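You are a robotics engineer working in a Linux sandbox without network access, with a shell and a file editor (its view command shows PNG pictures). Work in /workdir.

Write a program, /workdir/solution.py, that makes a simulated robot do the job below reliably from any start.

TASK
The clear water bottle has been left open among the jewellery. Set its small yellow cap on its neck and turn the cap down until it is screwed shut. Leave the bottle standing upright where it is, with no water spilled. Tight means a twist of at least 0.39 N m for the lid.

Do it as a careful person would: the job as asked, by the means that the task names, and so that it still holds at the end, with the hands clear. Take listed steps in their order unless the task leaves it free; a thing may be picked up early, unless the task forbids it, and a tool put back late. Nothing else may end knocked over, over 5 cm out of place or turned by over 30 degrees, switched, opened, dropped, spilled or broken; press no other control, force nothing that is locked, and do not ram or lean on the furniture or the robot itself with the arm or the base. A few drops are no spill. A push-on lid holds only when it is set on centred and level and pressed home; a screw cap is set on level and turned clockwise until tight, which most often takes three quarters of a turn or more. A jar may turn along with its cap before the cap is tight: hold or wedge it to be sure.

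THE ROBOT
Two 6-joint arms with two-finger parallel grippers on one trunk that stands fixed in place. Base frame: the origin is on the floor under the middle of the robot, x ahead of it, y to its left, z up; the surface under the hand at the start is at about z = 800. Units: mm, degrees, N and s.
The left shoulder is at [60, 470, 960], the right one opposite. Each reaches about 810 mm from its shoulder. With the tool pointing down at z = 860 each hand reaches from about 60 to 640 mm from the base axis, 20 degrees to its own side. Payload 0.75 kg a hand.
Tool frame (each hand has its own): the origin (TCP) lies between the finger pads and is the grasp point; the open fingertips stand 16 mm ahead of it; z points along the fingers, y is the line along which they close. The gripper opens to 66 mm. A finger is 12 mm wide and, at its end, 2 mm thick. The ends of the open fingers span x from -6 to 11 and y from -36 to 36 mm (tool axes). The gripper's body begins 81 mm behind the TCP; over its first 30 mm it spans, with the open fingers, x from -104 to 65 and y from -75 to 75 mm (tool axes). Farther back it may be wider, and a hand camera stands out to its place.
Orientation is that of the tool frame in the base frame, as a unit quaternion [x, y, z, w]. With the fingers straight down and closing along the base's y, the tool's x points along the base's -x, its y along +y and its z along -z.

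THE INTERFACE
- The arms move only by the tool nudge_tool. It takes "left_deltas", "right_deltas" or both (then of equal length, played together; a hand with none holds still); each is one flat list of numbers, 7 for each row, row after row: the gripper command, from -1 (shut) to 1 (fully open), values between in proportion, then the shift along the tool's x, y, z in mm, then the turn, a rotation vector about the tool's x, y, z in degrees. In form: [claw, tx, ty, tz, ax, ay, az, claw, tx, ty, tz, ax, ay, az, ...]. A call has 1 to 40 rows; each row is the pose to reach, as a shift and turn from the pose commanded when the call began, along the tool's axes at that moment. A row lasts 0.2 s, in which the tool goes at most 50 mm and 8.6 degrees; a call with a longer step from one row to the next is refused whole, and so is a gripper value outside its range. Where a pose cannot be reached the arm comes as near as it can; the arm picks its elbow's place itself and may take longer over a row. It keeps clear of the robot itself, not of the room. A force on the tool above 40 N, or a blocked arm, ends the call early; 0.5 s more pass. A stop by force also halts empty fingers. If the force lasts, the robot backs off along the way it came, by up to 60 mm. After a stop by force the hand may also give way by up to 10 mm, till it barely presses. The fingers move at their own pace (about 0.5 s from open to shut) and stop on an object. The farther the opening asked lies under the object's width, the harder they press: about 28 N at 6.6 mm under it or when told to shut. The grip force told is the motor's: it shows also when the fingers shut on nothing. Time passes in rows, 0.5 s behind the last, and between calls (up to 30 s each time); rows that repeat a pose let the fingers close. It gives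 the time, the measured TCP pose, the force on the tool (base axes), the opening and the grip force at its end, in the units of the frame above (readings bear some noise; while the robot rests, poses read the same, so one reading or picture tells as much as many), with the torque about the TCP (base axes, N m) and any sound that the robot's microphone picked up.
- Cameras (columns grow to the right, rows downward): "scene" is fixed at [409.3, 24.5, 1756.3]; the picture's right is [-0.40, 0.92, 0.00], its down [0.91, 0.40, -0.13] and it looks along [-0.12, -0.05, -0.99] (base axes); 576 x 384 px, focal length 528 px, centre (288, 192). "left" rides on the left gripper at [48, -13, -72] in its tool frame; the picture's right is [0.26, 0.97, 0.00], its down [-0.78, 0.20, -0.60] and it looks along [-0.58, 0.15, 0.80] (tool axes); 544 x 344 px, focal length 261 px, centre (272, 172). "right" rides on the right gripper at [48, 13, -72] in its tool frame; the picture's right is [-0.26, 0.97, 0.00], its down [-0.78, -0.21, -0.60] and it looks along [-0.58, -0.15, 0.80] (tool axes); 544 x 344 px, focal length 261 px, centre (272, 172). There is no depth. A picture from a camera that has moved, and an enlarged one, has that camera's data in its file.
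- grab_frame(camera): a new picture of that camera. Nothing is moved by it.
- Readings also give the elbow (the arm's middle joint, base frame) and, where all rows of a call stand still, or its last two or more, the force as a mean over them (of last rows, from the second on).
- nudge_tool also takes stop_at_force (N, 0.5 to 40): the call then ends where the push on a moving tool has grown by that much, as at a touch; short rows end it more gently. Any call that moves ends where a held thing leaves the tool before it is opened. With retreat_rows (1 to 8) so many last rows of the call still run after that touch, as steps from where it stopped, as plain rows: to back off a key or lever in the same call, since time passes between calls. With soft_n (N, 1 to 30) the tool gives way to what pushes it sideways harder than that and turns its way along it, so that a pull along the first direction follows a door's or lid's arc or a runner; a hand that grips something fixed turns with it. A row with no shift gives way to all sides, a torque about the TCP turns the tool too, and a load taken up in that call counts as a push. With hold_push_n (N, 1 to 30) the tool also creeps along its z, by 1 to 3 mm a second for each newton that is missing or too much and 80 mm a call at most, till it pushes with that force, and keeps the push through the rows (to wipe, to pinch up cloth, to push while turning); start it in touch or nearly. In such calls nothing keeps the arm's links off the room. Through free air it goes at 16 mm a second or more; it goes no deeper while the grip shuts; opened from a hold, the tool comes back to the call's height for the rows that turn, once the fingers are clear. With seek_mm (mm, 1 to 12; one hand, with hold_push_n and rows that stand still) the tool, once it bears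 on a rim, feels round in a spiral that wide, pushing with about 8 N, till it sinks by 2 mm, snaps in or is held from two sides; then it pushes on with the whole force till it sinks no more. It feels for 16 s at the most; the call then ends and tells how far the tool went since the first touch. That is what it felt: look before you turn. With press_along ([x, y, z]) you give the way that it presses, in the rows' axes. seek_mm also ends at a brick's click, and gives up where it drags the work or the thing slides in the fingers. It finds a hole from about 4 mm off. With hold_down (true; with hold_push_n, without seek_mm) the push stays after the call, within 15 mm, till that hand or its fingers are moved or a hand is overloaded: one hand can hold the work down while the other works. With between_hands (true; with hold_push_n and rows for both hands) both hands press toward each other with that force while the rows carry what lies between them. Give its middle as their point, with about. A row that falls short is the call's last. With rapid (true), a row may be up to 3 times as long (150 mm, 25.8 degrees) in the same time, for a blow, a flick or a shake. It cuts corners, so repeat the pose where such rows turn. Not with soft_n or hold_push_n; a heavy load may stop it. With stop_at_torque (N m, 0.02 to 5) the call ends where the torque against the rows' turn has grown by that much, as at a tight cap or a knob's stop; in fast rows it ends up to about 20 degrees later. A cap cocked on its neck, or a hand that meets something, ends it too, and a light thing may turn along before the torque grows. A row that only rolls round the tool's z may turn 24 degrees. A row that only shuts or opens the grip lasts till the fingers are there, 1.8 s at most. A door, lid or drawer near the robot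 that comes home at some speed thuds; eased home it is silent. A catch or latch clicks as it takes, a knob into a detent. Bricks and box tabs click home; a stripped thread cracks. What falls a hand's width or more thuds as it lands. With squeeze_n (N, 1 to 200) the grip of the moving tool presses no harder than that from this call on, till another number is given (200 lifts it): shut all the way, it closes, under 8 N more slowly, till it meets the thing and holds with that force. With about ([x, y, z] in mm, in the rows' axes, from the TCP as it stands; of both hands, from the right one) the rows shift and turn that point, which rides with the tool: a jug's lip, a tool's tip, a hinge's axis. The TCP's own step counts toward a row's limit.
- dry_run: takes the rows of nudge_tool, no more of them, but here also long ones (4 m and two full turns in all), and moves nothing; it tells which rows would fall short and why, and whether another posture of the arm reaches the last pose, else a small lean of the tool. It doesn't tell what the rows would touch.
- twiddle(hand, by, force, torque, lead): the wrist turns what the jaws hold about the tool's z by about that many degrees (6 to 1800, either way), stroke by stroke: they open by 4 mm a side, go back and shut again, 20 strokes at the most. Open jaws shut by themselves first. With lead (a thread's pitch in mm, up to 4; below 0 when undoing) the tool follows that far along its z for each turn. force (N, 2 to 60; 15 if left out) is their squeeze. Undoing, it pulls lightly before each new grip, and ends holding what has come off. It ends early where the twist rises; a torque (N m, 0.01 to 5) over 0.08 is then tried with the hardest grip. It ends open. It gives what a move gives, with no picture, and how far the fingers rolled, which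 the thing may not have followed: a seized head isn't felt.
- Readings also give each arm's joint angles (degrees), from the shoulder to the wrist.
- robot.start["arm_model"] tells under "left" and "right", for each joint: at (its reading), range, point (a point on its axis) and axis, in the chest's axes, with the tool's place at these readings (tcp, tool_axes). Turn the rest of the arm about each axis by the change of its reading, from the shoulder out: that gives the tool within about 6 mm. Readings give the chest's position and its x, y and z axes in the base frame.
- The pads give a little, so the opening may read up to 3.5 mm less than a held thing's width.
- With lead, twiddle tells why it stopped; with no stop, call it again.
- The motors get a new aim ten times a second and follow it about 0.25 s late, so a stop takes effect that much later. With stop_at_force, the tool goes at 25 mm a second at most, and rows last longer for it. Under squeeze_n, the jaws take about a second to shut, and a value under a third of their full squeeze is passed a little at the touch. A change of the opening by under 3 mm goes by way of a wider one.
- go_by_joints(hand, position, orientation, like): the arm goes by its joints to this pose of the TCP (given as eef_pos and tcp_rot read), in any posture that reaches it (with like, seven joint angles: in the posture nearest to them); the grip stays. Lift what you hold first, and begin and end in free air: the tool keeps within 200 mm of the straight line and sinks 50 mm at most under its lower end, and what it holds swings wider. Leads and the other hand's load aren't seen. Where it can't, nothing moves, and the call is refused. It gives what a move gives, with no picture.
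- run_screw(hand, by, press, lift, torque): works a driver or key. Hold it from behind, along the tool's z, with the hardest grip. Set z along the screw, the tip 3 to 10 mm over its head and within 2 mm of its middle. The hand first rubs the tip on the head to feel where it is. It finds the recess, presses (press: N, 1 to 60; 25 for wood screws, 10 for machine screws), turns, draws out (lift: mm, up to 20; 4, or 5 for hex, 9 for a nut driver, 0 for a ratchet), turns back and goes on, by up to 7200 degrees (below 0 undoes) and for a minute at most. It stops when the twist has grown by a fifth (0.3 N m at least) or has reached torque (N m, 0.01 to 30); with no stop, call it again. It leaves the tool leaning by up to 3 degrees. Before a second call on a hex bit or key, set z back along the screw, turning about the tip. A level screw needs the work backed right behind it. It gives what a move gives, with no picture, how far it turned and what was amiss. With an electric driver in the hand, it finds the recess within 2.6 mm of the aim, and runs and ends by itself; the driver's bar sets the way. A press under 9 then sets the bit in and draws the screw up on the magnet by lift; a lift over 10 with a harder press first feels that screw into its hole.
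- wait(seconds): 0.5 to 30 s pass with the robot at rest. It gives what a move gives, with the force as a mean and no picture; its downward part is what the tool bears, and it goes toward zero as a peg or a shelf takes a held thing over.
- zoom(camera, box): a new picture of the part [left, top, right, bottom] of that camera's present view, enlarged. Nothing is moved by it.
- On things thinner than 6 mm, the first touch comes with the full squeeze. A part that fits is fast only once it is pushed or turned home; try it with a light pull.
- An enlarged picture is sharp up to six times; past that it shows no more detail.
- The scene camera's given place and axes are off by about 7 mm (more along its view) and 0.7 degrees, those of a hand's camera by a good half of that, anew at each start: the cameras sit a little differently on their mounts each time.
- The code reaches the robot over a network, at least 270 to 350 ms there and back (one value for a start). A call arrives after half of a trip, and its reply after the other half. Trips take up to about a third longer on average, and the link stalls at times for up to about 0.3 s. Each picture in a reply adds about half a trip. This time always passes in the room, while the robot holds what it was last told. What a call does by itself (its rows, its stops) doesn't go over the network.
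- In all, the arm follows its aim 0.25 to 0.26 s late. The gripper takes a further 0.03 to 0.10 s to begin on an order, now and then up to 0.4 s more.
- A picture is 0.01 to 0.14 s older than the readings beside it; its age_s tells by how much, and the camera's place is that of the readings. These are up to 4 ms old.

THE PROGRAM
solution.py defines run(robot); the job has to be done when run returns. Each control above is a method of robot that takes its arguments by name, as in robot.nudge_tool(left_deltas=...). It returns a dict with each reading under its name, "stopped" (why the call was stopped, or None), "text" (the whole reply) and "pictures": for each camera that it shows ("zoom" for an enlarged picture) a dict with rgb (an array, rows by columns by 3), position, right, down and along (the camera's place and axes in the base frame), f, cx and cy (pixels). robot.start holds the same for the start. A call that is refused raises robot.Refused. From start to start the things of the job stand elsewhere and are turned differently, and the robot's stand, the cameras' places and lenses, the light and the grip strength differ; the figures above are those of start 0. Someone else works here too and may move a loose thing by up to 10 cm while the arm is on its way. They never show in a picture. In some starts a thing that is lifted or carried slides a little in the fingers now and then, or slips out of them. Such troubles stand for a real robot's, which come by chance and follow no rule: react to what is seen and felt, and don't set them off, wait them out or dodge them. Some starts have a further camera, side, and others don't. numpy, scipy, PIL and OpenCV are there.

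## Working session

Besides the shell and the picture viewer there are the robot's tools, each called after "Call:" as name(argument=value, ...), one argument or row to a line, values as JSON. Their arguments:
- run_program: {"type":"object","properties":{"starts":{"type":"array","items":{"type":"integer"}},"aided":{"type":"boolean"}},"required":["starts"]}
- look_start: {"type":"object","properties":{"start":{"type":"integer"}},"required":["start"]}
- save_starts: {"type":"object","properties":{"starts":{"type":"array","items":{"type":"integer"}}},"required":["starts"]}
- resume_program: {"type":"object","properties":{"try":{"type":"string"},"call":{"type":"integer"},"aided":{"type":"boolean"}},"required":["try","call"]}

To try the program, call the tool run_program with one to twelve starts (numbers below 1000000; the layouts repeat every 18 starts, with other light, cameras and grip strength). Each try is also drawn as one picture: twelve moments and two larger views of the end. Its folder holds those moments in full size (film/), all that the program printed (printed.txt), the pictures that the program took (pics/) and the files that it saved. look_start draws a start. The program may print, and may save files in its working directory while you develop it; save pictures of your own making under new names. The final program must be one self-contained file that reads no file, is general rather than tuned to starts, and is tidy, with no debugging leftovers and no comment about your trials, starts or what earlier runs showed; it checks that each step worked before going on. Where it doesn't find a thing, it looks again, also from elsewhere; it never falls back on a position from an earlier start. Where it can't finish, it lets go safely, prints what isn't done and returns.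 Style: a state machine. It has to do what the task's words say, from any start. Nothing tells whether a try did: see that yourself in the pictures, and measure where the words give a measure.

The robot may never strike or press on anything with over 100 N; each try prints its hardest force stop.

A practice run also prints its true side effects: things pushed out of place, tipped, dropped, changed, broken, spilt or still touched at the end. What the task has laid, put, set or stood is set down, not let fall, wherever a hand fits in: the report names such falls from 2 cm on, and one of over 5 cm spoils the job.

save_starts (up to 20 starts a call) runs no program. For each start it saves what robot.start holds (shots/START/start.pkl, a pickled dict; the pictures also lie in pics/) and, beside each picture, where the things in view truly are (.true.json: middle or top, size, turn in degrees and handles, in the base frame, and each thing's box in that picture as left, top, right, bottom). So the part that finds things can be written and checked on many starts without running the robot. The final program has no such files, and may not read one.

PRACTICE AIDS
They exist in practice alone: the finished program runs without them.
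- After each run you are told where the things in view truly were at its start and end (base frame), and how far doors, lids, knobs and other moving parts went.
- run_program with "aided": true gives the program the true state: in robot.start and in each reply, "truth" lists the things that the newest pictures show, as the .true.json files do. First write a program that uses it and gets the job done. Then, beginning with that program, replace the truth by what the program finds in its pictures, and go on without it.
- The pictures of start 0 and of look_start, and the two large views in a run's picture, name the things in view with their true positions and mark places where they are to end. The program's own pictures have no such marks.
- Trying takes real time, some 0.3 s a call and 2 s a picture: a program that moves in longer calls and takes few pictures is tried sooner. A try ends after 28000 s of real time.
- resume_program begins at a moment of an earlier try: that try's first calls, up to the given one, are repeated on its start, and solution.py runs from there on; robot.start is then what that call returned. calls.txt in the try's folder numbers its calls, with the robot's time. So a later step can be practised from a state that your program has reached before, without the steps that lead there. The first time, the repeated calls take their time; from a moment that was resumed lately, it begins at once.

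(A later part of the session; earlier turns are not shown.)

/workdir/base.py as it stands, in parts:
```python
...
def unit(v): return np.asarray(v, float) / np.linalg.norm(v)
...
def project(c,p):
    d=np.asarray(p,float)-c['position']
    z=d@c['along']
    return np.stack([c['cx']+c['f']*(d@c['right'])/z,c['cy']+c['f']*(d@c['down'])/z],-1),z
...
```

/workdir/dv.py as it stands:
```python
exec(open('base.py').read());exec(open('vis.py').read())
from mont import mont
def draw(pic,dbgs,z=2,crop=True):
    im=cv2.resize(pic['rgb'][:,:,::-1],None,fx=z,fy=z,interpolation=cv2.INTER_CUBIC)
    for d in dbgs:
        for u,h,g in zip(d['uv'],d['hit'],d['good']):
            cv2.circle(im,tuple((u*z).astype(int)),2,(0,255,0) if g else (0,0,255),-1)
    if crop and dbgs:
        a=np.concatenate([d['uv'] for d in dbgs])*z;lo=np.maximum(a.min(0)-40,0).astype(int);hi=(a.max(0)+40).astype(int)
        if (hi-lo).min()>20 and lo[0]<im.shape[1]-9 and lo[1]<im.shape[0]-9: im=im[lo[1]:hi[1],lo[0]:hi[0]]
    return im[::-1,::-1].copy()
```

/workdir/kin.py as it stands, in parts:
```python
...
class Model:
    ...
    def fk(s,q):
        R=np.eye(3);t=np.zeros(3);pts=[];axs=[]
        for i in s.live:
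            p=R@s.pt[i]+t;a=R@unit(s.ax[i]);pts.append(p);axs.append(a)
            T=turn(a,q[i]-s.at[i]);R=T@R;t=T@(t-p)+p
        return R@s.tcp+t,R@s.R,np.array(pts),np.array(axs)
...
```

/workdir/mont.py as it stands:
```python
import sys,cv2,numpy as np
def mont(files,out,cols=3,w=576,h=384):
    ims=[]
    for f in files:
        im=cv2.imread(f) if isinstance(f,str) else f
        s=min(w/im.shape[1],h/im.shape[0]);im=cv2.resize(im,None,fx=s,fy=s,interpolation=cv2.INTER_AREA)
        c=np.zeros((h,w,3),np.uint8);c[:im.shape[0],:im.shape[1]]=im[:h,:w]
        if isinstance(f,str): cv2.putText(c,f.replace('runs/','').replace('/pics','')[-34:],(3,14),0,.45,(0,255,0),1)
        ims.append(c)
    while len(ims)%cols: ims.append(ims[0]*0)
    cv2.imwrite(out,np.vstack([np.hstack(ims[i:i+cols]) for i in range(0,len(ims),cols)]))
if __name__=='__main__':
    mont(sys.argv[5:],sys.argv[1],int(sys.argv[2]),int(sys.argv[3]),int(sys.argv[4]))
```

Call:
run_program(
  starts=[0,8],
  aided=true,
)

```text
start 0: the program ran to its end; ended at 80 s after 41 calls; force stops 0; side effects: none; picture: runs/005_start0/film.png
truly, at the start (base frame, mm): water bottle middle [478.0, 25.0, 907.0], turned 34.0 degrees; lid middle [370.0, -30.0, 806.0], turned -90.0 degrees; rose gold butterfly bracelet middle [599.0, -132.0, 854.0], turned -88.0 degrees; rose gold butterfly bracelet chain middle [596.0, -93.0, 844.0]; rose gold marquise ring middle [529.0, -310.0, 820.0], turned -88.0 degrees
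truly, at the end (base frame, mm): water bottle middle [478.0, 25.0, 907.0], turned 34.0 degrees; lid middle [370.0, -30.0, 806.0], turned -90.0 degrees; rose gold butterfly bracelet chain middle [596.0, -93.0, 844.0]; rose gold butterfly bracelet middle [599.0, -132.0, 854.0], turned -88.0 degrees; silver butterfly bracelet chain middle [634.0, -94.0, 846.0]; silver butterfly bracelet middle [636.0, -131.0, 854.0], turned -88.0 degrees; bracelet display block middle [618.0, -132.0, 827.0], turned -90.0 degrees; knot ring tray middle [594.0, -242.0, 811.0], turned -91.0 degrees; rose gold marquise ring middle [529.0, -310.0, 820.0], turned -88.0 degrees; pearl sprig ring middle [552.0, -309.0, 820.0], turned -88.0 degrees; shell ring tray middle [564.0, -309.0, 811.0], turned -88.0 degrees; green ring dish middle [550.0, 340.0, 809.0], turned -90.0 degrees; brown watch middle [808.0, -76.0, 837.0], turned -90.0 degrees; grey watch tray middle [813.0, -76.0, 818.0], turned -90.0 degrees; rose gold wreath ring middle [552.0, -372.0, 819.0], turned -91.0 degrees; wreath ring tray middle [545.0, -375.0, 811.0], turned -91.0 degrees
truly, parts that move: cleaner start key slides from 0 (shut) to 2 (open) mm: -0 at the start, -0 to -0 on the way, -0 at the end
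up 24.0 [-2.4  2.   1.1] [0.1 0.6 0.2] [-7.   7.9 -2.4]
wait3 28.0 [-1.4  0.5  2.8] [-0.4 -0.   0.1] [-3.   2.6  1.4]
wait3 31.9 [-1.4  0.3  2.5] [-0.4 -0.   0.1] [-2.5  1.9  1.4]
still3 35.7 [-1.3 -0.1  2.2] [-0.4 -0.   0.1] [-1.8  1.6  1.9]
still3 39.6 [-1.3 -0.3  2. ] [-0.4 -0.   0.1] [-2.8  2.7  1.6]
up 40.8 [ -0.8  -0.9 -13.9] [ 0.8  1.2 -0.1] [ 1.   0.6 -8.1]
down 42.3 [-0.4 -0.9  5.3] [-0.4 -0.2  0. ] [ 2.  -2.7  6.4]
still3 46.2 [-0.8 -0.3  4. ] [-0.3 -0.1 -0. ] [ 0.6 -2.   3.6]
[20, 20, 0] 47.5 [-1.5 -0.6  4.3] [-0.3 -0.2 -0. ] [-2.5  0.1  0.5]
[-20, -20, 0] 48.8 [1.1 1.9 3.3] [-0.3  0.1  0. ] [1.7 0.2 2.4]
[20, -20, 0] 50.0 [-2.   3.2  2. ] [-0.2  0.  -0. ] [-8.9 10.6 -5.1]
[-20, 20, 0] 51.4 [ 2.  -0.7 -8.2] [ 0.7  1.  -0.1] [ 11.3 -10.    3.5]
up 52.6 [ -0.8  -1.3 -14.4] [ 0.9  1.4 -0. ] [ 0.1 -1.9 -7.5]
dither 55.3 [  1.3  -0.4 -10.2] [ 0.5  1.1 -0.1] [ 7.7 -5.8 -2. ]
down 56.6 [ 0.5  0.5 -0.3] [-0.   0.4  0. ] [ 6.7 -5.8  4.5]
dither 59.3 [-0.7  0.6 -2.7] [0.2 0.5 0.1] [-2.1  4.6 -1.9]
up 60.6 [ -0.4  -1.5 -13.3] [ 0.8  1.1 -0. ] [-1.9  0.1 -8.1]
dither 65.1 [ 1.1 -0.6 -8. ] [0.4 1.  0.1] [ 6.8 -5.3  1.9]
down 66.4 [0.6 1.3 0.2] [-0.   0.5 -0. ] [ 6.9 -4.7  3.9]
dither 70.9 [-0.7  0.4 -1.1] [0.2 0.4 0.1] [-2.9  0.3  0.1]

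start 8: the program ran to its end; ended at 78 s after 41 calls; force stops 0; side effects: none; picture: runs/005_start8/film.png
truly, at the start (base frame, mm): water bottle middle [469.0, 62.0, 907.0], turned -119.0 degrees; lid middle [370.0, -30.0, 806.0], turned -90.0 degrees; rose gold butterfly bracelet middle [599.0, -132.0, 854.0], turned -88.0 degrees; rose gold butterfly bracelet chain middle [596.0, -93.0, 844.0]; rose gold butterfly bracelet chain middle [599.0, -170.0, 844.0]; rose gold knot ring middle [559.0, -241.0, 820.0], turned -91.0 degrees; rose gold marquise ring middle [530.0, -309.0, 820.0], turned -88.0 degrees; cleaning drawer middle [403.0, 140.0, 699.0], slid to 0.0 (shut 0.0, open 280.0); silver knot ring middle [581.0, -240.0, 820.0], turned -92.0 degrees
truly, at the end (base frame, mm): water bottle middle [469.0, 62.0, 907.0], turned -119.0 degrees; lid middle [370.0, -30.0, 806.0], turned -90.0 degrees; rose gold butterfly bracelet chain middle [596.0, -93.0, 844.0]; rose gold butterfly bracelet middle [599.0, -132.0, 854.0], turned -88.0 degrees; bracelet display block middle [618.0, -132.0, 827.0], turned -90.0 degrees; rose gold butterfly bracelet chain middle [599.0, -170.0, 844.0]; cleaning drawer middle [403.0, 140.0, 699.0], slid to 0.0 (shut 0.0, open 280.0); rose gold knot ring middle [559.0, -241.0, 820.0], turned -91.0 degrees; silver knot ring middle [581.0, -240.0, 820.0], turned -92.0 degrees; knot ring tray middle [595.0, -242.0, 811.0], turned -91.0 degrees; dull silver twist ring middle [562.0, 322.0, 805.0], turned -30.0 degrees; green ring dish middle [550.0, 340.0, 809.0], turned -90.0 degrees; rose gold marquise ring middle [530.0, -309.0, 820.0], turned -88.0 degrees; dull gold band middle [535.0, 355.0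, 805.0], turned -80.0 degrees; pearl sprig ring middle [552.0, -309.0, 820.0], turned -88.0 degrees; rose gold spiral ring middle [573.0, -308.0, 819.0], turned -88.0 degrees
truly, parts that move: cleaning drawer slides from 0 (shut) to 280 (open) mm: 0 at the start, 0 to 0 on the way, 0 at the end; scale tare key slides from 0 (shut) to 2 (open) mm: -0 at the start, -0 to -0 on the way, -0 at the end; cleaner start key slides from 0 (shut) to 2 (open) mm: -0 at the start, -0 to -0 on the way, -0 at the end
up 22.9 [-3.2  5.7  1. ] [0.1 0.6 0.4] [-9.5  8.6 -2.6]
wait3 26.8 [-2.7  3.7  2.1] [-0.1  0.4  0.2] [-7.7  6.8 -1.5]
wait3 30.7 [-2.4  3.2  2.7] [-0.2  0.3  0.2] [-5.8  6.4 -0.7]
still3 34.5 [-2.1  2.8  3. ] [-0.3  0.2  0.2] [-4.3  5.  -0.2]
still3 38.4 [-2.   2.3  3.3] [-0.3  0.2  0.2] [-4.3  4.5  1. ]
up 39.6 [ -0.2   1.6 -11. ] [0.7 1.2 0.3] [-3.3  2.8 -7.8]
down 40.9 [-0.8  0.9  7.9] [-0.6 -0.1  0.1] [ 0.9 -2.3  6.1]
still3 44.8 [-1.   1.1  6.1] [-0.6 -0.1  0.1] [ 0.3 -0.3  5.4]
[20, 20, 0] 46.0 [-1.7  0.2  4.8] [-0.5 -0.1  0. ] [-5.1  3.5  1.1]
[-20, -20, 0] 47.3 [0.1 1.6 4.6] [-0.5  0.2  0.2] [-1.3  2.4  2.6]
[20, -20, 0] 48.5 [-2.1  3.2  1.4] [-0.2  0.2  0.2] [-11.8  10.6  -5.8]
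[-20, 20, 0] 49.8 [  3.1  -1.8 -10.1] [0.6 1.2 0.1] [ 12.9 -11.5   3.5]
up 51.0 [ -0.5  -1.5 -16.9] [1.1 1.6 0.1] [-0.2 -0.4 -8.4]
dither 53.7 [  1.2  -0.6 -11.9] [0.7 1.4 0.1] [ 2.5 -2.5 -4.9]
down 55.0 [ 1.2  0.4 -0.7] [-0.   0.7  0.2] [ 7.3 -6.4  4.7]
dither 57.6 [-0.5  0.6 -4.3] [0.3 0.8 0.2] [-3.3  1.7 -3.4]
up 58.9 [ -0.3  -1.  -14.8] [0.8 1.5 0. ] [-2.4  1.5 -8.8]
dither 63.3 [  1.   -0.4 -10.7] [0.6 1.3 0.1] [ 4.8 -4.6 -2. ]
down 64.6 [1.6 0.7 1.2] [-0.2  0.5  0.2] [ 5.3 -4.6  5.7]
dither 69.0 [-0.7  0.6 -2.5] [0.1 0.6 0.2] [ 1.5 -1.4  0.7]
```

```bash
cd /workdir; python mont.py /tmp/m.png 4 440 280 $(ls runs/005*/pics/*.png | grep -v 000_) $(ls runs/006*/pics/*.png | grep -v 000_ | tail -4)
```

```text
ls: cannot access 'runs/006*/pics/*.png': No such file or directory
```

View /tmp/m.png

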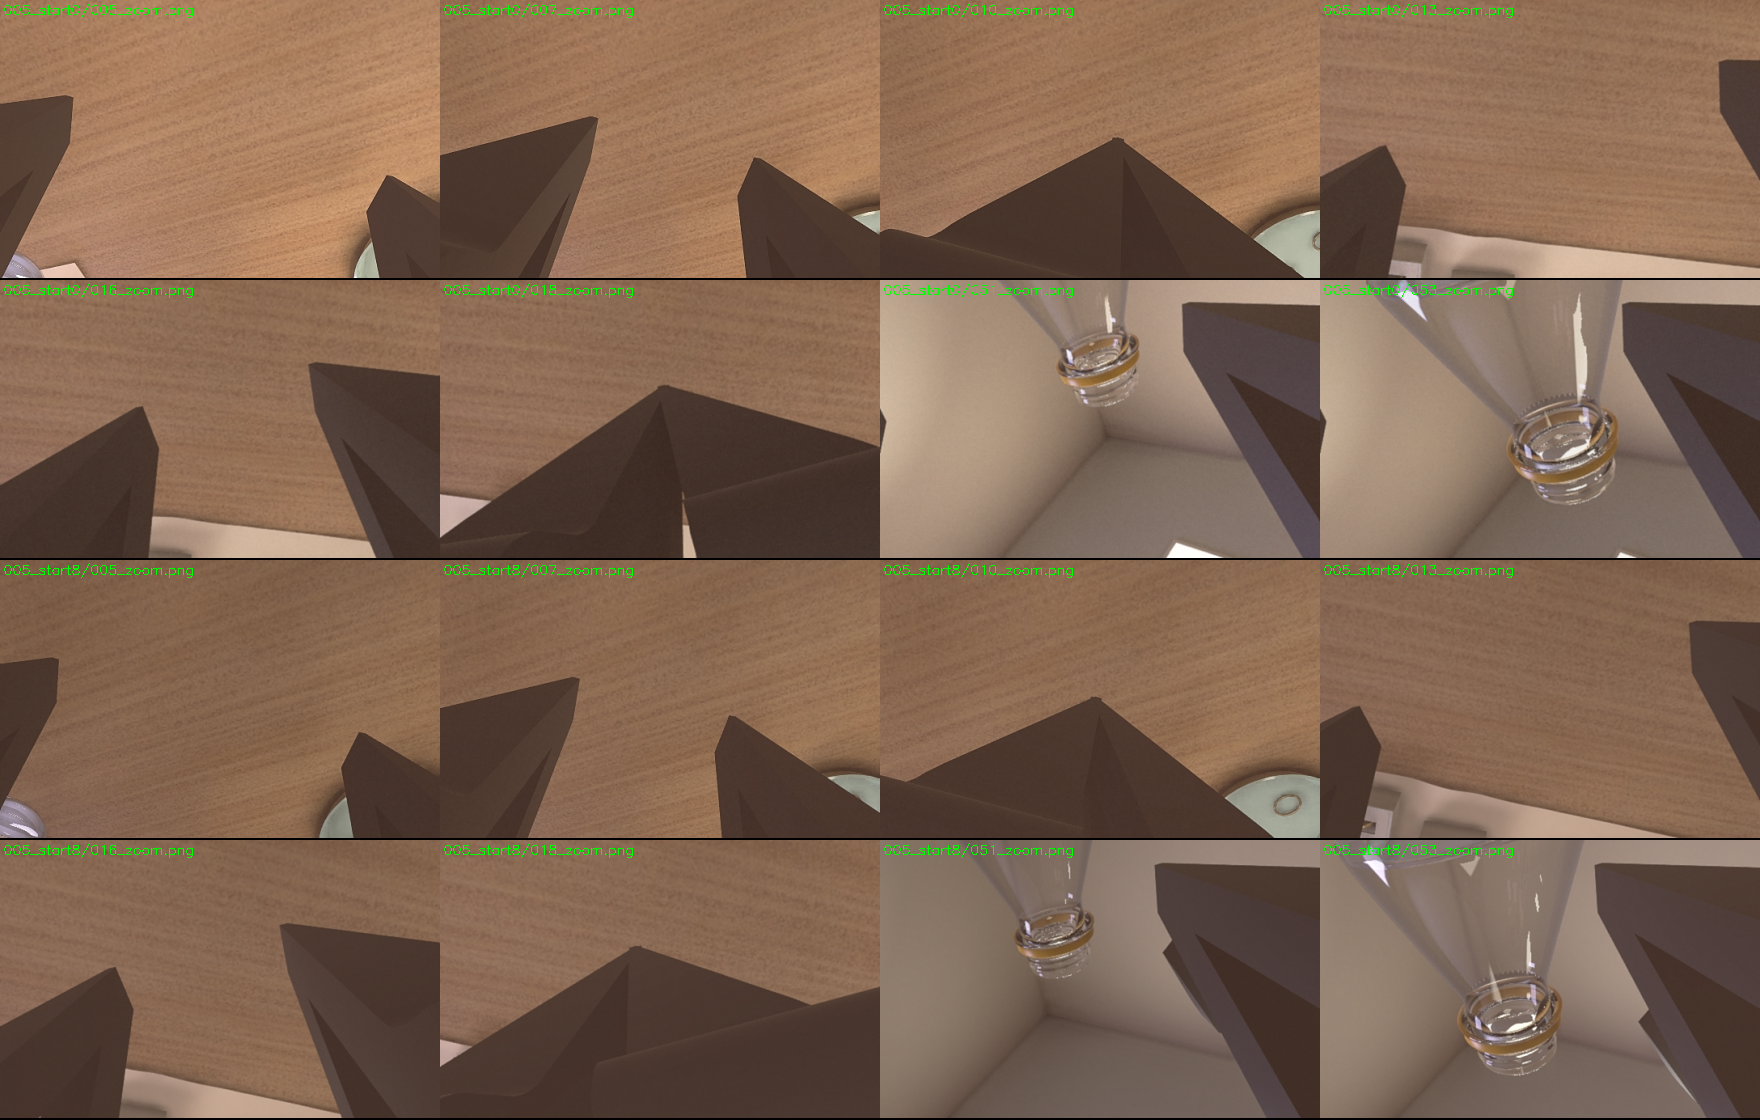

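Call:
save_starts(
  starts=[18,19,20,21,22,23,24,25,26,27,28,29,30,31,32,33,34,35,36,37],
)

```text
shots/18: start.pkl, pics/000_scene.true.json, pics/000_right.true.json, pics/000_left.true.json
shots/19: start.pkl, pics/000_scene.true.json, pics/000_right.true.json, pics/000_left.true.json, pics/000_side.true.json
shots/20: start.pkl, pics/000_scene.true.json, pics/000_right.true.json, pics/000_left.true.json
shots/21: start.pkl, pics/000_scene.true.json, pics/000_right.true.json, pics/000_left.true.json
shots/22: start.pkl, pics/000_scene.true.json, pics/000_right.true.json, pics/000_left.true.json, pics/000_side.true.json
shots/23: start.pkl, pics/000_scene.true.json, pics/000_right.true.json, pics/000_left.true.json
shots/24: start.pkl, pics/000_scene.true.json, pics/000_right.true.json, pics/000_left.true.json
shots/25: start.pkl, pics/000_scene.true.json, pics/000_right.true.json, pics/000_left.true.json
shots/26: start.pkl, pics/000_scene.true.json, pics/000_right.true.json, pics/000_left.true.json, pics/000_side.true.json
shots/27: start.pkl, pics/000_scene.true.json, pics/000_right.true.json, pics/000_left.true.json, pics/000_side.true.json
shots/28: start.pkl, pics/000_scene.true.json, pics/000_right.true.json, pics/000_left.true.json
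shots/29: start.pkl, pics/000_scene.true.json, pics/000_right.true.json, pics/000_left.true.json
shots/30: start.pkl, pics/000_scene.true.json, pics/000_right.true.json, pics/000_left.true.json
shots/31: start.pkl, pics/000_scene.true.json, pics/000_right.true.json, pics/000_left.true.json
shots/32: start.pkl, pics/000_scene.true.json, pics/000_right.true.json, pics/000_left.true.json
shots/33: start.pkl, pics/000_scene.true.json, pics/000_right.true.json, pics/000_left.true.json, pics/000_side.true.json
shots/34: start.pkl, pics/000_scene.true.json, pics/000_right.true.json, pics/000_left.true.json
shots/35: start.pkl, pics/000_scene.true.json, pics/000_right.true.json, pics/000_left.true.json
shots/36: start.pkl, pics/000_scene.true.json, pics/000_right.true.json, pics/000_left.true.json, pics/000_side.true.json
shots/37: start.pkl, pics/000_scene.true.json, pics/000_right.true.json, pics/000_left.true.json, pics/000_side.true.json
```

Call:
save_starts(
  starts=[38,39,40,41,42,43,44,45,46,47,48,49,50,51,52,53,54,55,56,57],
)

```text
shots/38: start.pkl, pics/000_scene.true.json, pics/000_right.true.json, pics/000_left.true.json
shots/39: start.pkl, pics/000_scene.true.json, pics/000_right.true.json, pics/000_left.true.json
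shots/40: start.pkl, pics/000_scene.true.json, pics/000_right.true.json, pics/000_left.true.json, pics/000_side.true.json
shots/41: start.pkl, pics/000_scene.true.json, pics/000_right.true.json, pics/000_left.true.json
shots/42: start.pkl, pics/000_scene.true.json, pics/000_right.true.json, pics/000_left.true.json
shots/43: start.pkl, pics/000_scene.true.json, pics/000_right.true.json, pics/000_left.true.json
shots/44: start.pkl, pics/000_scene.true.json, pics/000_right.true.json, pics/000_left.true.json, pics/000_side.true.json
shots/45: start.pkl, pics/000_scene.true.json, pics/000_right.true.json, pics/000_left.true.json, pics/000_side.true.json
shots/46: start.pkl, pics/000_scene.true.json, pics/000_right.true.json, pics/000_left.true.json, pics/000_side.true.json
shots/47: start.pkl, pics/000_scene.true.json, pics/000_right.true.json, pics/000_left.true.json
shots/48: start.pkl, pics/000_scene.true.json, pics/000_right.true.json, pics/000_left.true.json
shots/49: start.pkl, pics/000_scene.true.json, pics/000_right.true.json, pics/000_left.true.json
shots/50: start.pkl, pics/000_scene.true.json, pics/000_right.true.json, pics/000_left.true.json
shots/51: start.pkl, pics/000_scene.true.json, pics/000_right.true.json, pics/000_left.true.json, pics/000_side.true.json
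shots/52: start.pkl, pics/000_scene.true.json, pics/000_right.true.json, pics/000_left.true.json
shots/53: start.pkl, pics/000_scene.true.json, pics/000_right.true.json, pics/000_left.true.json
shots/54: start.pkl, pics/000_scene.true.json, pics/000_right.true.json, pics/000_left.true.json
shots/55: start.pkl, pics/000_scene.true.json, pics/000_right.true.json, pics/000_left.true.json, pics/000_side.true.json
shots/56: start.pkl, pics/000_scene.true.json, pics/000_right.true.json, pics/000_left.true.json
shots/57: start.pkl, pics/000_scene.true.json, pics/000_right.true.json, pics/000_left.true.json
```

```bash
cd /workdir; cat > t4.py <<'E'
from dv import *
import json
for s in range(58):
    d=pickle.load(open(f'shots/{s}/start.pkl','rb'))
    t={x['name']:x for x in json.load(open(f'shots/{s}/pics/000_scene.true.json'))['things']}
    b=np.array(t['water bottle']['centre']);o=f"{s} {b[:2].astype(int)} {np.array(t['lid']['centre'][:2],int)}"
    for n in('left',):
        p=d['pictures'][n];R=Rot.from_quat(d[n+'_tcp_rot']).as_matrix()
        o+=f" {(R.T@(p['position']-d[n+'_eef_pos'])).round().astype(int)} {np.degrees(np.arccos(R[:,2]@p['along'])):.0f} f{p['f']:.0f}"
    for n in('scene','side'):
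        if n in d['pictures']:
            p=d['pictures'][n];v=p['position']-b;o+=f" {n[:2]} {np.degrees(np.arccos(unit(v)[2])):.0f} {p['f']/np.linalg.norm(v):.2f}"
    print(o)
E
python t4.py
```

```text
0 [478  25] [370 -30] [ 48 -13 -72] 37 f261 sc 5 0.62
1 [410  25] [370 -80] [ 49 -12 -72] 37 f261 sc 52 0.45 si 7 0.78
2 [528  60] [ 370 -130] [ 49 -13 -72] 37 f261 sc 1 0.51
3 [415 125] [370 -80] [ 49 -13 -72] 37 f261 sc 3 0.63 si 68 0.43
4 [449 -99] [ 370 -130] [ 48 -13 -72] 37 f261 sc 43 0.34 si 3 0.75
5 [618  89] [370 -80] [ 48 -12 -72] 37 f261 sc 3 0.34
6 [474 163] [420 -80] [ 49 -13 -72] 37 f261 sc 3 0.43
7 [473 -14] [370 -30] [ 48 -13 -72] 37 f261 sc 4 0.63
8 [469  62] [370 -30] [ 49 -13 -72] 37 f261 sc 44 0.32 si 3 0.74
9 [478  -3] [370 -80] [ 48 -13 -72] 37 f261 sc 44 0.30 si 5 0.74
10 [437  47] [370 -30] [ 48 -13 -72] 37 f261 sc 3 0.64
11 [495 173] [370 -80] [ 49 -13 -72] 37 f261 sc 4 0.43
12 [455 -49] [370 -80] [ 49 -12 -72] 37 f261 sc 2 0.64
13 [581 111] [420 -80] [ 49 -13 -72] 37 f261 sc 4 0.61
14 [513 181] [370 -80] [ 48 -13 -72] 37 f261 sc 2 0.57
15 [477 -88] [ 370 -130] [ 48 -12 -72] 37 f261 sc 45 0.26 si 6 0.73
16 [486 126] [370 -80] [ 49 -13 -72] 37 f261 sc 3 0.44
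17 [443  82] [370 -30] [ 48 -13 -72] 37 f261 sc 4 0.64
18 [478  25] [370 -30] [ 48 -13 -72] 37 f261 sc 2 0.63
19 [410  25] [370 -80] [ 48 -12 -72] 37 f261 sc 43 0.30 si 4 0.76
20 [528  60] [ 370 -130] [ 48 -13 -72] 37 f261 sc 4 0.61
21 [415 125] [370 -80] [ 48 -13 -72] 37 f261 sc 4 0.63
22 [449 -99] [ 370 -130] [ 48 -13 -72] 37 f261 sc 52 0.61 si 10 0.77
23 [618  89] [370 -80] [ 48 -13 -72] 37 f261 sc 1 0.51
24 [474 163] [420 -80] [ 48 -12 -72] 37 f261 sc 1 0.63
25 [473 -14] [370 -30] [ 49 -13 -72] 37 f261 sc 7 0.62
26 [469  62] [370 -30] [ 49 -13 -72] 37 f261 sc 45 0.35 si 2 0.52
27 [478  -3] [370 -80] [ 48 -12 -72] 37 f261 sc 44 0.34 si 4 0.52
28 [437  47] [370 -30] [ 48 -13 -72] 37 f261 sc 66 0.48
29 [495 173] [370 -80] [ 48 -14 -72] 37 f261 sc 4 0.60
30 [455 -49] [370 -80] [ 48 -13 -72] 37 f261 sc 3 0.63
31 [581 111] [420 -80] [ 48 -13 -72] 37 f261 sc 5 0.62Traceback (most recent call last):
  File "/workdir/t4.py", line 6, in <module>
    b=np.array(t['water bottle']['centre']);o=f"{s} {b[:2].astype(int)} {np.array(t['lid']['centre'][:2],int)}"
                                                                                  ~^^^^^^^
KeyError: 'lid'
```

```bash
cd /workdir; sed -i "s/range(58)/range(32,58)/; s/shots\/{s}\/pics\/000_scene.true/shots\/{s%18}\/pics\/000_scene.true/; s/for n in('left',):/for n in():/" t4.py; python t4.py | paste - -; python mont.py /tmp/m.png 3 576 384 shots/{28,32,22}/pics/000_scene.png
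```

```text
32 [513 181] [370 -80] sc 2 0.40	33 [477 -88] [ 370 -130] sc 45 0.30 si 5 0.74
34 [486 126] [370 -80] sc 3 0.62	35 [443  82] [370 -30] sc 2 0.45
36 [478  25] [370 -30] sc 6 0.61 si 73 0.47	37 [410  25] [370 -80] sc 42 0.32 si 4 0.75
38 [528  60] [ 370 -130] sc 4 0.44	39 [415 125] [370 -80] sc 2 0.44
40 [449 -99] [ 370 -130] sc 43 0.28 si 1 0.69	41 [618  89] [370 -80] sc 0 0.51
42 [474 163] [420 -80] sc 2 0.44	43 [473 -14] [370 -30] sc 2 0.63
44 [469  62] [370 -30] sc 45 0.32 si 6 0.73	45 [478  -3] [370 -80] sc 44 0.28 si 2 0.75
46 [437  47] [370 -30] sc 38 0.76 si 13 0.54	47 [495 173] [370 -80] sc 4 0.56
48 [455 -49] [370 -80] sc 5 0.62	49 [581 111] [420 -80] sc 5 0.43
50 [513 181] [370 -80] sc 4 0.43	51 [477 -88] [ 370 -130] sc 44 0.32 si 2 0.68
52 [486 126] [370 -80] sc 5 0.43	53 [443  82] [370 -30] sc 3 0.63
54 [478  25] [370 -30] sc 5 0.62	55 [410  25] [370 -80] sc 43 0.27 si 2 0.75
56 [528  60] [ 370 -130] sc 3 0.38	57 [415 125] [370 -80] sc 4 0.64
```

View /tmp/m.png

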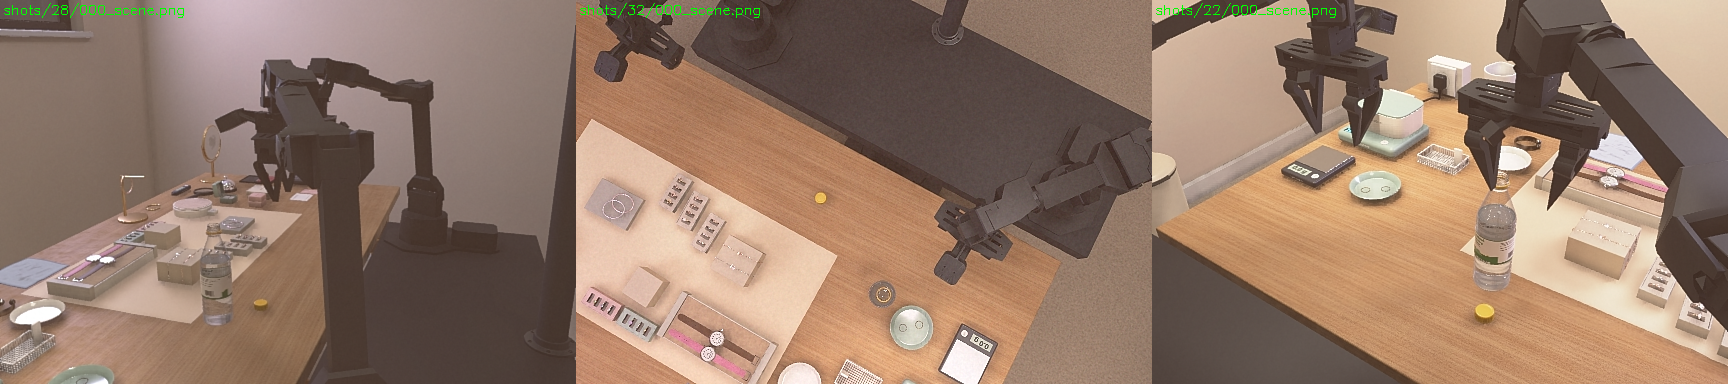

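```bash
cd /workdir; cat > t5.py <<'E'
from dv import *
from kin import Model
import re
st=pickle.load(open('shots/0/start.pkl','rb'))
M={'l':Model(st,'left'),'r':Model(st,'right')}
np.set_printoptions(precision=2)
prev={}
for i,l in enumerate(open('runs/004_start0/printed.txt')):
    m=re.search(r' ([lr]) t \S+ (.*)',l)
    if not m or 12<i<29: continue
    v=[np.array(x.replace(',',' ').split(),float) for x in re.findall(r'\[(.*?)\]',m[2])]
    p,r,pts,axs=M[m[1]].fk(v[-1]);J=np.c_[np.cross(axs,p-pts),axs].T
    e=-np.degrees(np.linalg.solve(J,np.r_[v[1],np.radians(v[2])]))
    print(m[1],e,np.delete(v[-1]-prev.get(m[1],v[-1]),2).astype(int));prev[m[1]]=v[-1]
E
python t5.py
cat > t6.py <<'E'
from dv import *
from scipy.optimize import minimize
np.set_printoptions(precision=2)
def toolcam(p,now,n):
    R=Rot.from_quat(now[n+'_tcp_rot']).as_matrix();q=dict(p)
    q['position']=R.T@(p['position']-now[n+'_eef_pos'])
    for k in('right','down','along'):q[k]=R.T@p[k]
    return q
def model(w,k):
    P=[];I=[]
    for s in(-1,1):
        A=np.array([6,s*w/2,16.]);B=np.array([k[3],s*w/2,16.]);A2=A+[0,s*k[4],0]
        for a,b,n in((A,B,8),(B,B+[-k[0]*25,0,-25],12),(A2,A2+[k[1]*20,s*k[2]*20,-20],12)):
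            t=np.linspace(.15,.85,n)[:,None];P.append(np.stack([a+(b-a)*t,a+(b-a)*(t+.01),np.tile([0,s*(w/2+3),6],(n,1))],1))
    return np.concatenate(P)
def score(c,L,P,off,h):
    u=project(c,P-off)[0];t=u[:,1]-u[:,0];n=np.c_[t[:,1],-t[:,0]];n/=np.linalg.norm(n,axis=1)[:,None];n*=np.sign((n*(u[:,0]-u[:,2])).sum(1))[:,None]
    f=lambda q:map_coordinates(L,[q[:,1]-.5,q[:,0]-.5],order=1,mode='nearest')
    return np.mean(np.tanh(f(u[:,0]+h*n)-f(u[:,0]-h*n)))
def lum(p,s):return cv2.GaussianBlur(p['rgb'].astype(np.float32).mean(-1)/80,(0,0),s)
sets=[]
for r in('005_start0','005_start8'):
    log=pickle.load(open(f'runs/{r}/log.pkl','rb'))
    for n in('left','right'):
        sets.append([(toolcam(e['pic'],e['now'],n),e['now'][n+'_grip_width']) for e in log if e['cam']==n and e['tag'] in('fing 1','fing 0')])
x=np.r_[0,.3,.25,-6,2,np.zeros(12)]
for s in(10,5,2,1):
    Ls=[[lum(c,s) for c,w in S] for S in sets]
    x=minimize(lambda x:-100*sum(score(c,Ls[i][j],model(w,x[:5]),x[5+3*i:8+3*i],s) for i,S in enumerate(sets) for j,(c,w) in enumerate(S))+(s>2)*1000*((x[:5]-[0,.3,.25,-6,2])**2).sum(),x,method='Powell').x
    print(x,[round(score(c,Ls[i][j],model(w,x[:5]),x[5+3*i:8+3*i],s),2).item() for i,S in enumerate(sets) for j,(c,w) in enumerate(S)])
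P=model(66,x[:5]);O=[]
for s in range(58):
    d=pickle.load(open(f'shots/{s}/start.pkl','rb'))
    for n in('left','right'):
        c=toolcam(d['pictures'][n],d,n);o=np.zeros(3)
        for sg in(8,4,2,1):
            L=lum(c,sg);o=minimize(lambda o:-score(c,L,P,o,sg),o,method='Nelder-Mead',options=dict(initial_simplex=o+np.r_[np.eye(3),[[0,0,0]]]*sg/4,xatol=.03)).x
        O.append(o)
O=np.array(O);print(np.median(O[::2],0),np.median(O[1::2],0),O.std(0),O.min(0),O.max(0))
E
time python t6.py
```

```text
r [ 0.32 -0.62  0.   -0.37  0.27  0.16] [0 0 0 0 0 0]
l [ 0.1   0.58  0.32 -0.4  -0.42  0.25] [0 0 0 0 0 0]
l [-0.01  0.55  0.67 -0.26 -0.53  0.33] [  1   9  11 -22 -12  27]
l [ 0.03  0.36 -0.06  0.25 -0.17 -0.15] [ 0  1  1  0 -1  1]
l [-0.21  0.53 -0.36 -0.39 -0.42  0.19] [-2  5 -5 -2 -2  1]
l [-0.22  0.37 -0.29  0.02 -0.44 -0.31] [ 0  1  0 -1  0  0]
l [-0.13  0.69 -0.53 -0.57 -0.32  0.37] [-2  3 -3  0 -1 -1]
l [-0.1  -0.29  0.6  -0.55 -0.28  0.78] [ 0  2 -1  0  0  0]
l [-0.22 -1.65 -0.14 -0.46 -0.22  0.56] [ 0 -4  0  8  2 -9]
l [-0.15 -1.47 -0.2  -0.3  -0.2   0.38] [0 0 0 0 0 0]
l [-0.22 -1.22 -0.27 -0.18 -0.31  0.12] [ 0  0 -1  1  0 -1]
l [ 0.08 -1.38  0.21 -0.57 -0.21  0.78] [-1  0  0  0  0  0]
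l [ 0.1  -1.52  0.48 -0.64 -0.19  0.7 ] [1 0 0 0 0 1]
l [ 0.02  0.82 -1.16 -0.16  0.35  0.02] [-20 -12 -24  57  17 -82]
l [ 0.02 -1.49  0.16  0.42 -0.37 -0.48] [  0  -3  12   0 -10   0]
l [-0.14 -0.38  0.57 -0.05 -0.41  0.17] [ 13  14 -22 -40  31  66]
l [ 0.06 -1.69  0.35 -0.3  -0.25  0.15] [ -6 -11  17  11 -22 -24]
l [-0.09 -1.59  0.32 -0.29 -0.34 -0.37] [ -7  -3   5  30  -9 -42]
l [ 0.24  0.17  0.14 -0.51 -0.26  0.24] [ -8   3  -5  28   9 -43]
l [-0.03  0.35 -0.48 -0.16  0.1   0.05] [ -5  10 -16  11  22 -23]
r [ 0.53  0.56 -0.38 -0.42 -0.51  0.13] [ 14  24 -16   0 -28  -5]
r [-0.05  0.69  0.39 -0.19 -0.69 -0.22] [   1    9   50    0 -130    0]
r [-0.19  0.45  0.46 -0.69 -0.15 -0.29] [ 0  1  1  0 -1  0]
r [ 0.07  0.46 -0.42  0.34 -0.35 -0.74] [  0   5 -12   0   7   0]
r [ 0.2   0.65 -0.56  0.4   0.01 -0.61] [ 0  3 -6  0  3  0]
[ 0.01  0.3   0.24 -6.    2.   -0.35 -1.63  0.34 -6.26 -3.98  2.26  1.84  2.23 -3.13 -7.44  0.91  1.85] [0.5, 0.47999998927116394, 0.4399999976158142, 0.4300000071525574, 0.3799999952316284, 0.38999998569488525, 0.3499999940395355, 0.3700000047683716]
[ 0.01  0.28  0.24 -6.    2.   -0.55 -1.69  0.16 -6.42 -3.92  1.93  1.85  2.16 -3.97 -7.6   1.03  1.63] [0.4699999988079071, 0.46000000834465027, 0.41999998688697815, 0.41999998688697815, 0.3700000047683716, 0.3799999952316284, 0.3199999928474426, 0.3499999940395355]
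[ 0.16  0.25  0.33 -3.79  1.94 -0.39 -1.8  -0.   -6.27 -3.82  1.45  2.08  2.06 -4.42 -7.48  1.16  1.29] [0.38999998569488525, 0.41999998688697815, 0.4099999964237213, 0.3799999952316284, 0.3700000047683716, 0.3499999940395355, 0.28999999165534973, 0.3199999928474426]
[ 0.13  0.24  0.35 -3.95  2.26 -0.45 -1.69  0.58 -6.23 -3.78  1.46  2.24  2.   -4.49 -7.46  1.18  1.38] [0.30000001192092896, 0.38999998569488525, 0.3499999940395355, 0.3400000035762787, 0.3199999928474426, 0.33000001311302185, 0.23000000417232513, 0.28999999165534973]
[-1.41  0.74 -0.52] [-2.32 -0.42  0.95] [3.24 2.31 4.13] [-12.02  -4.18 -11.56] [5.42 5.53 9.4 ]
real	0m14.222s
user	0m14.345s
sys	0m0.072s
```

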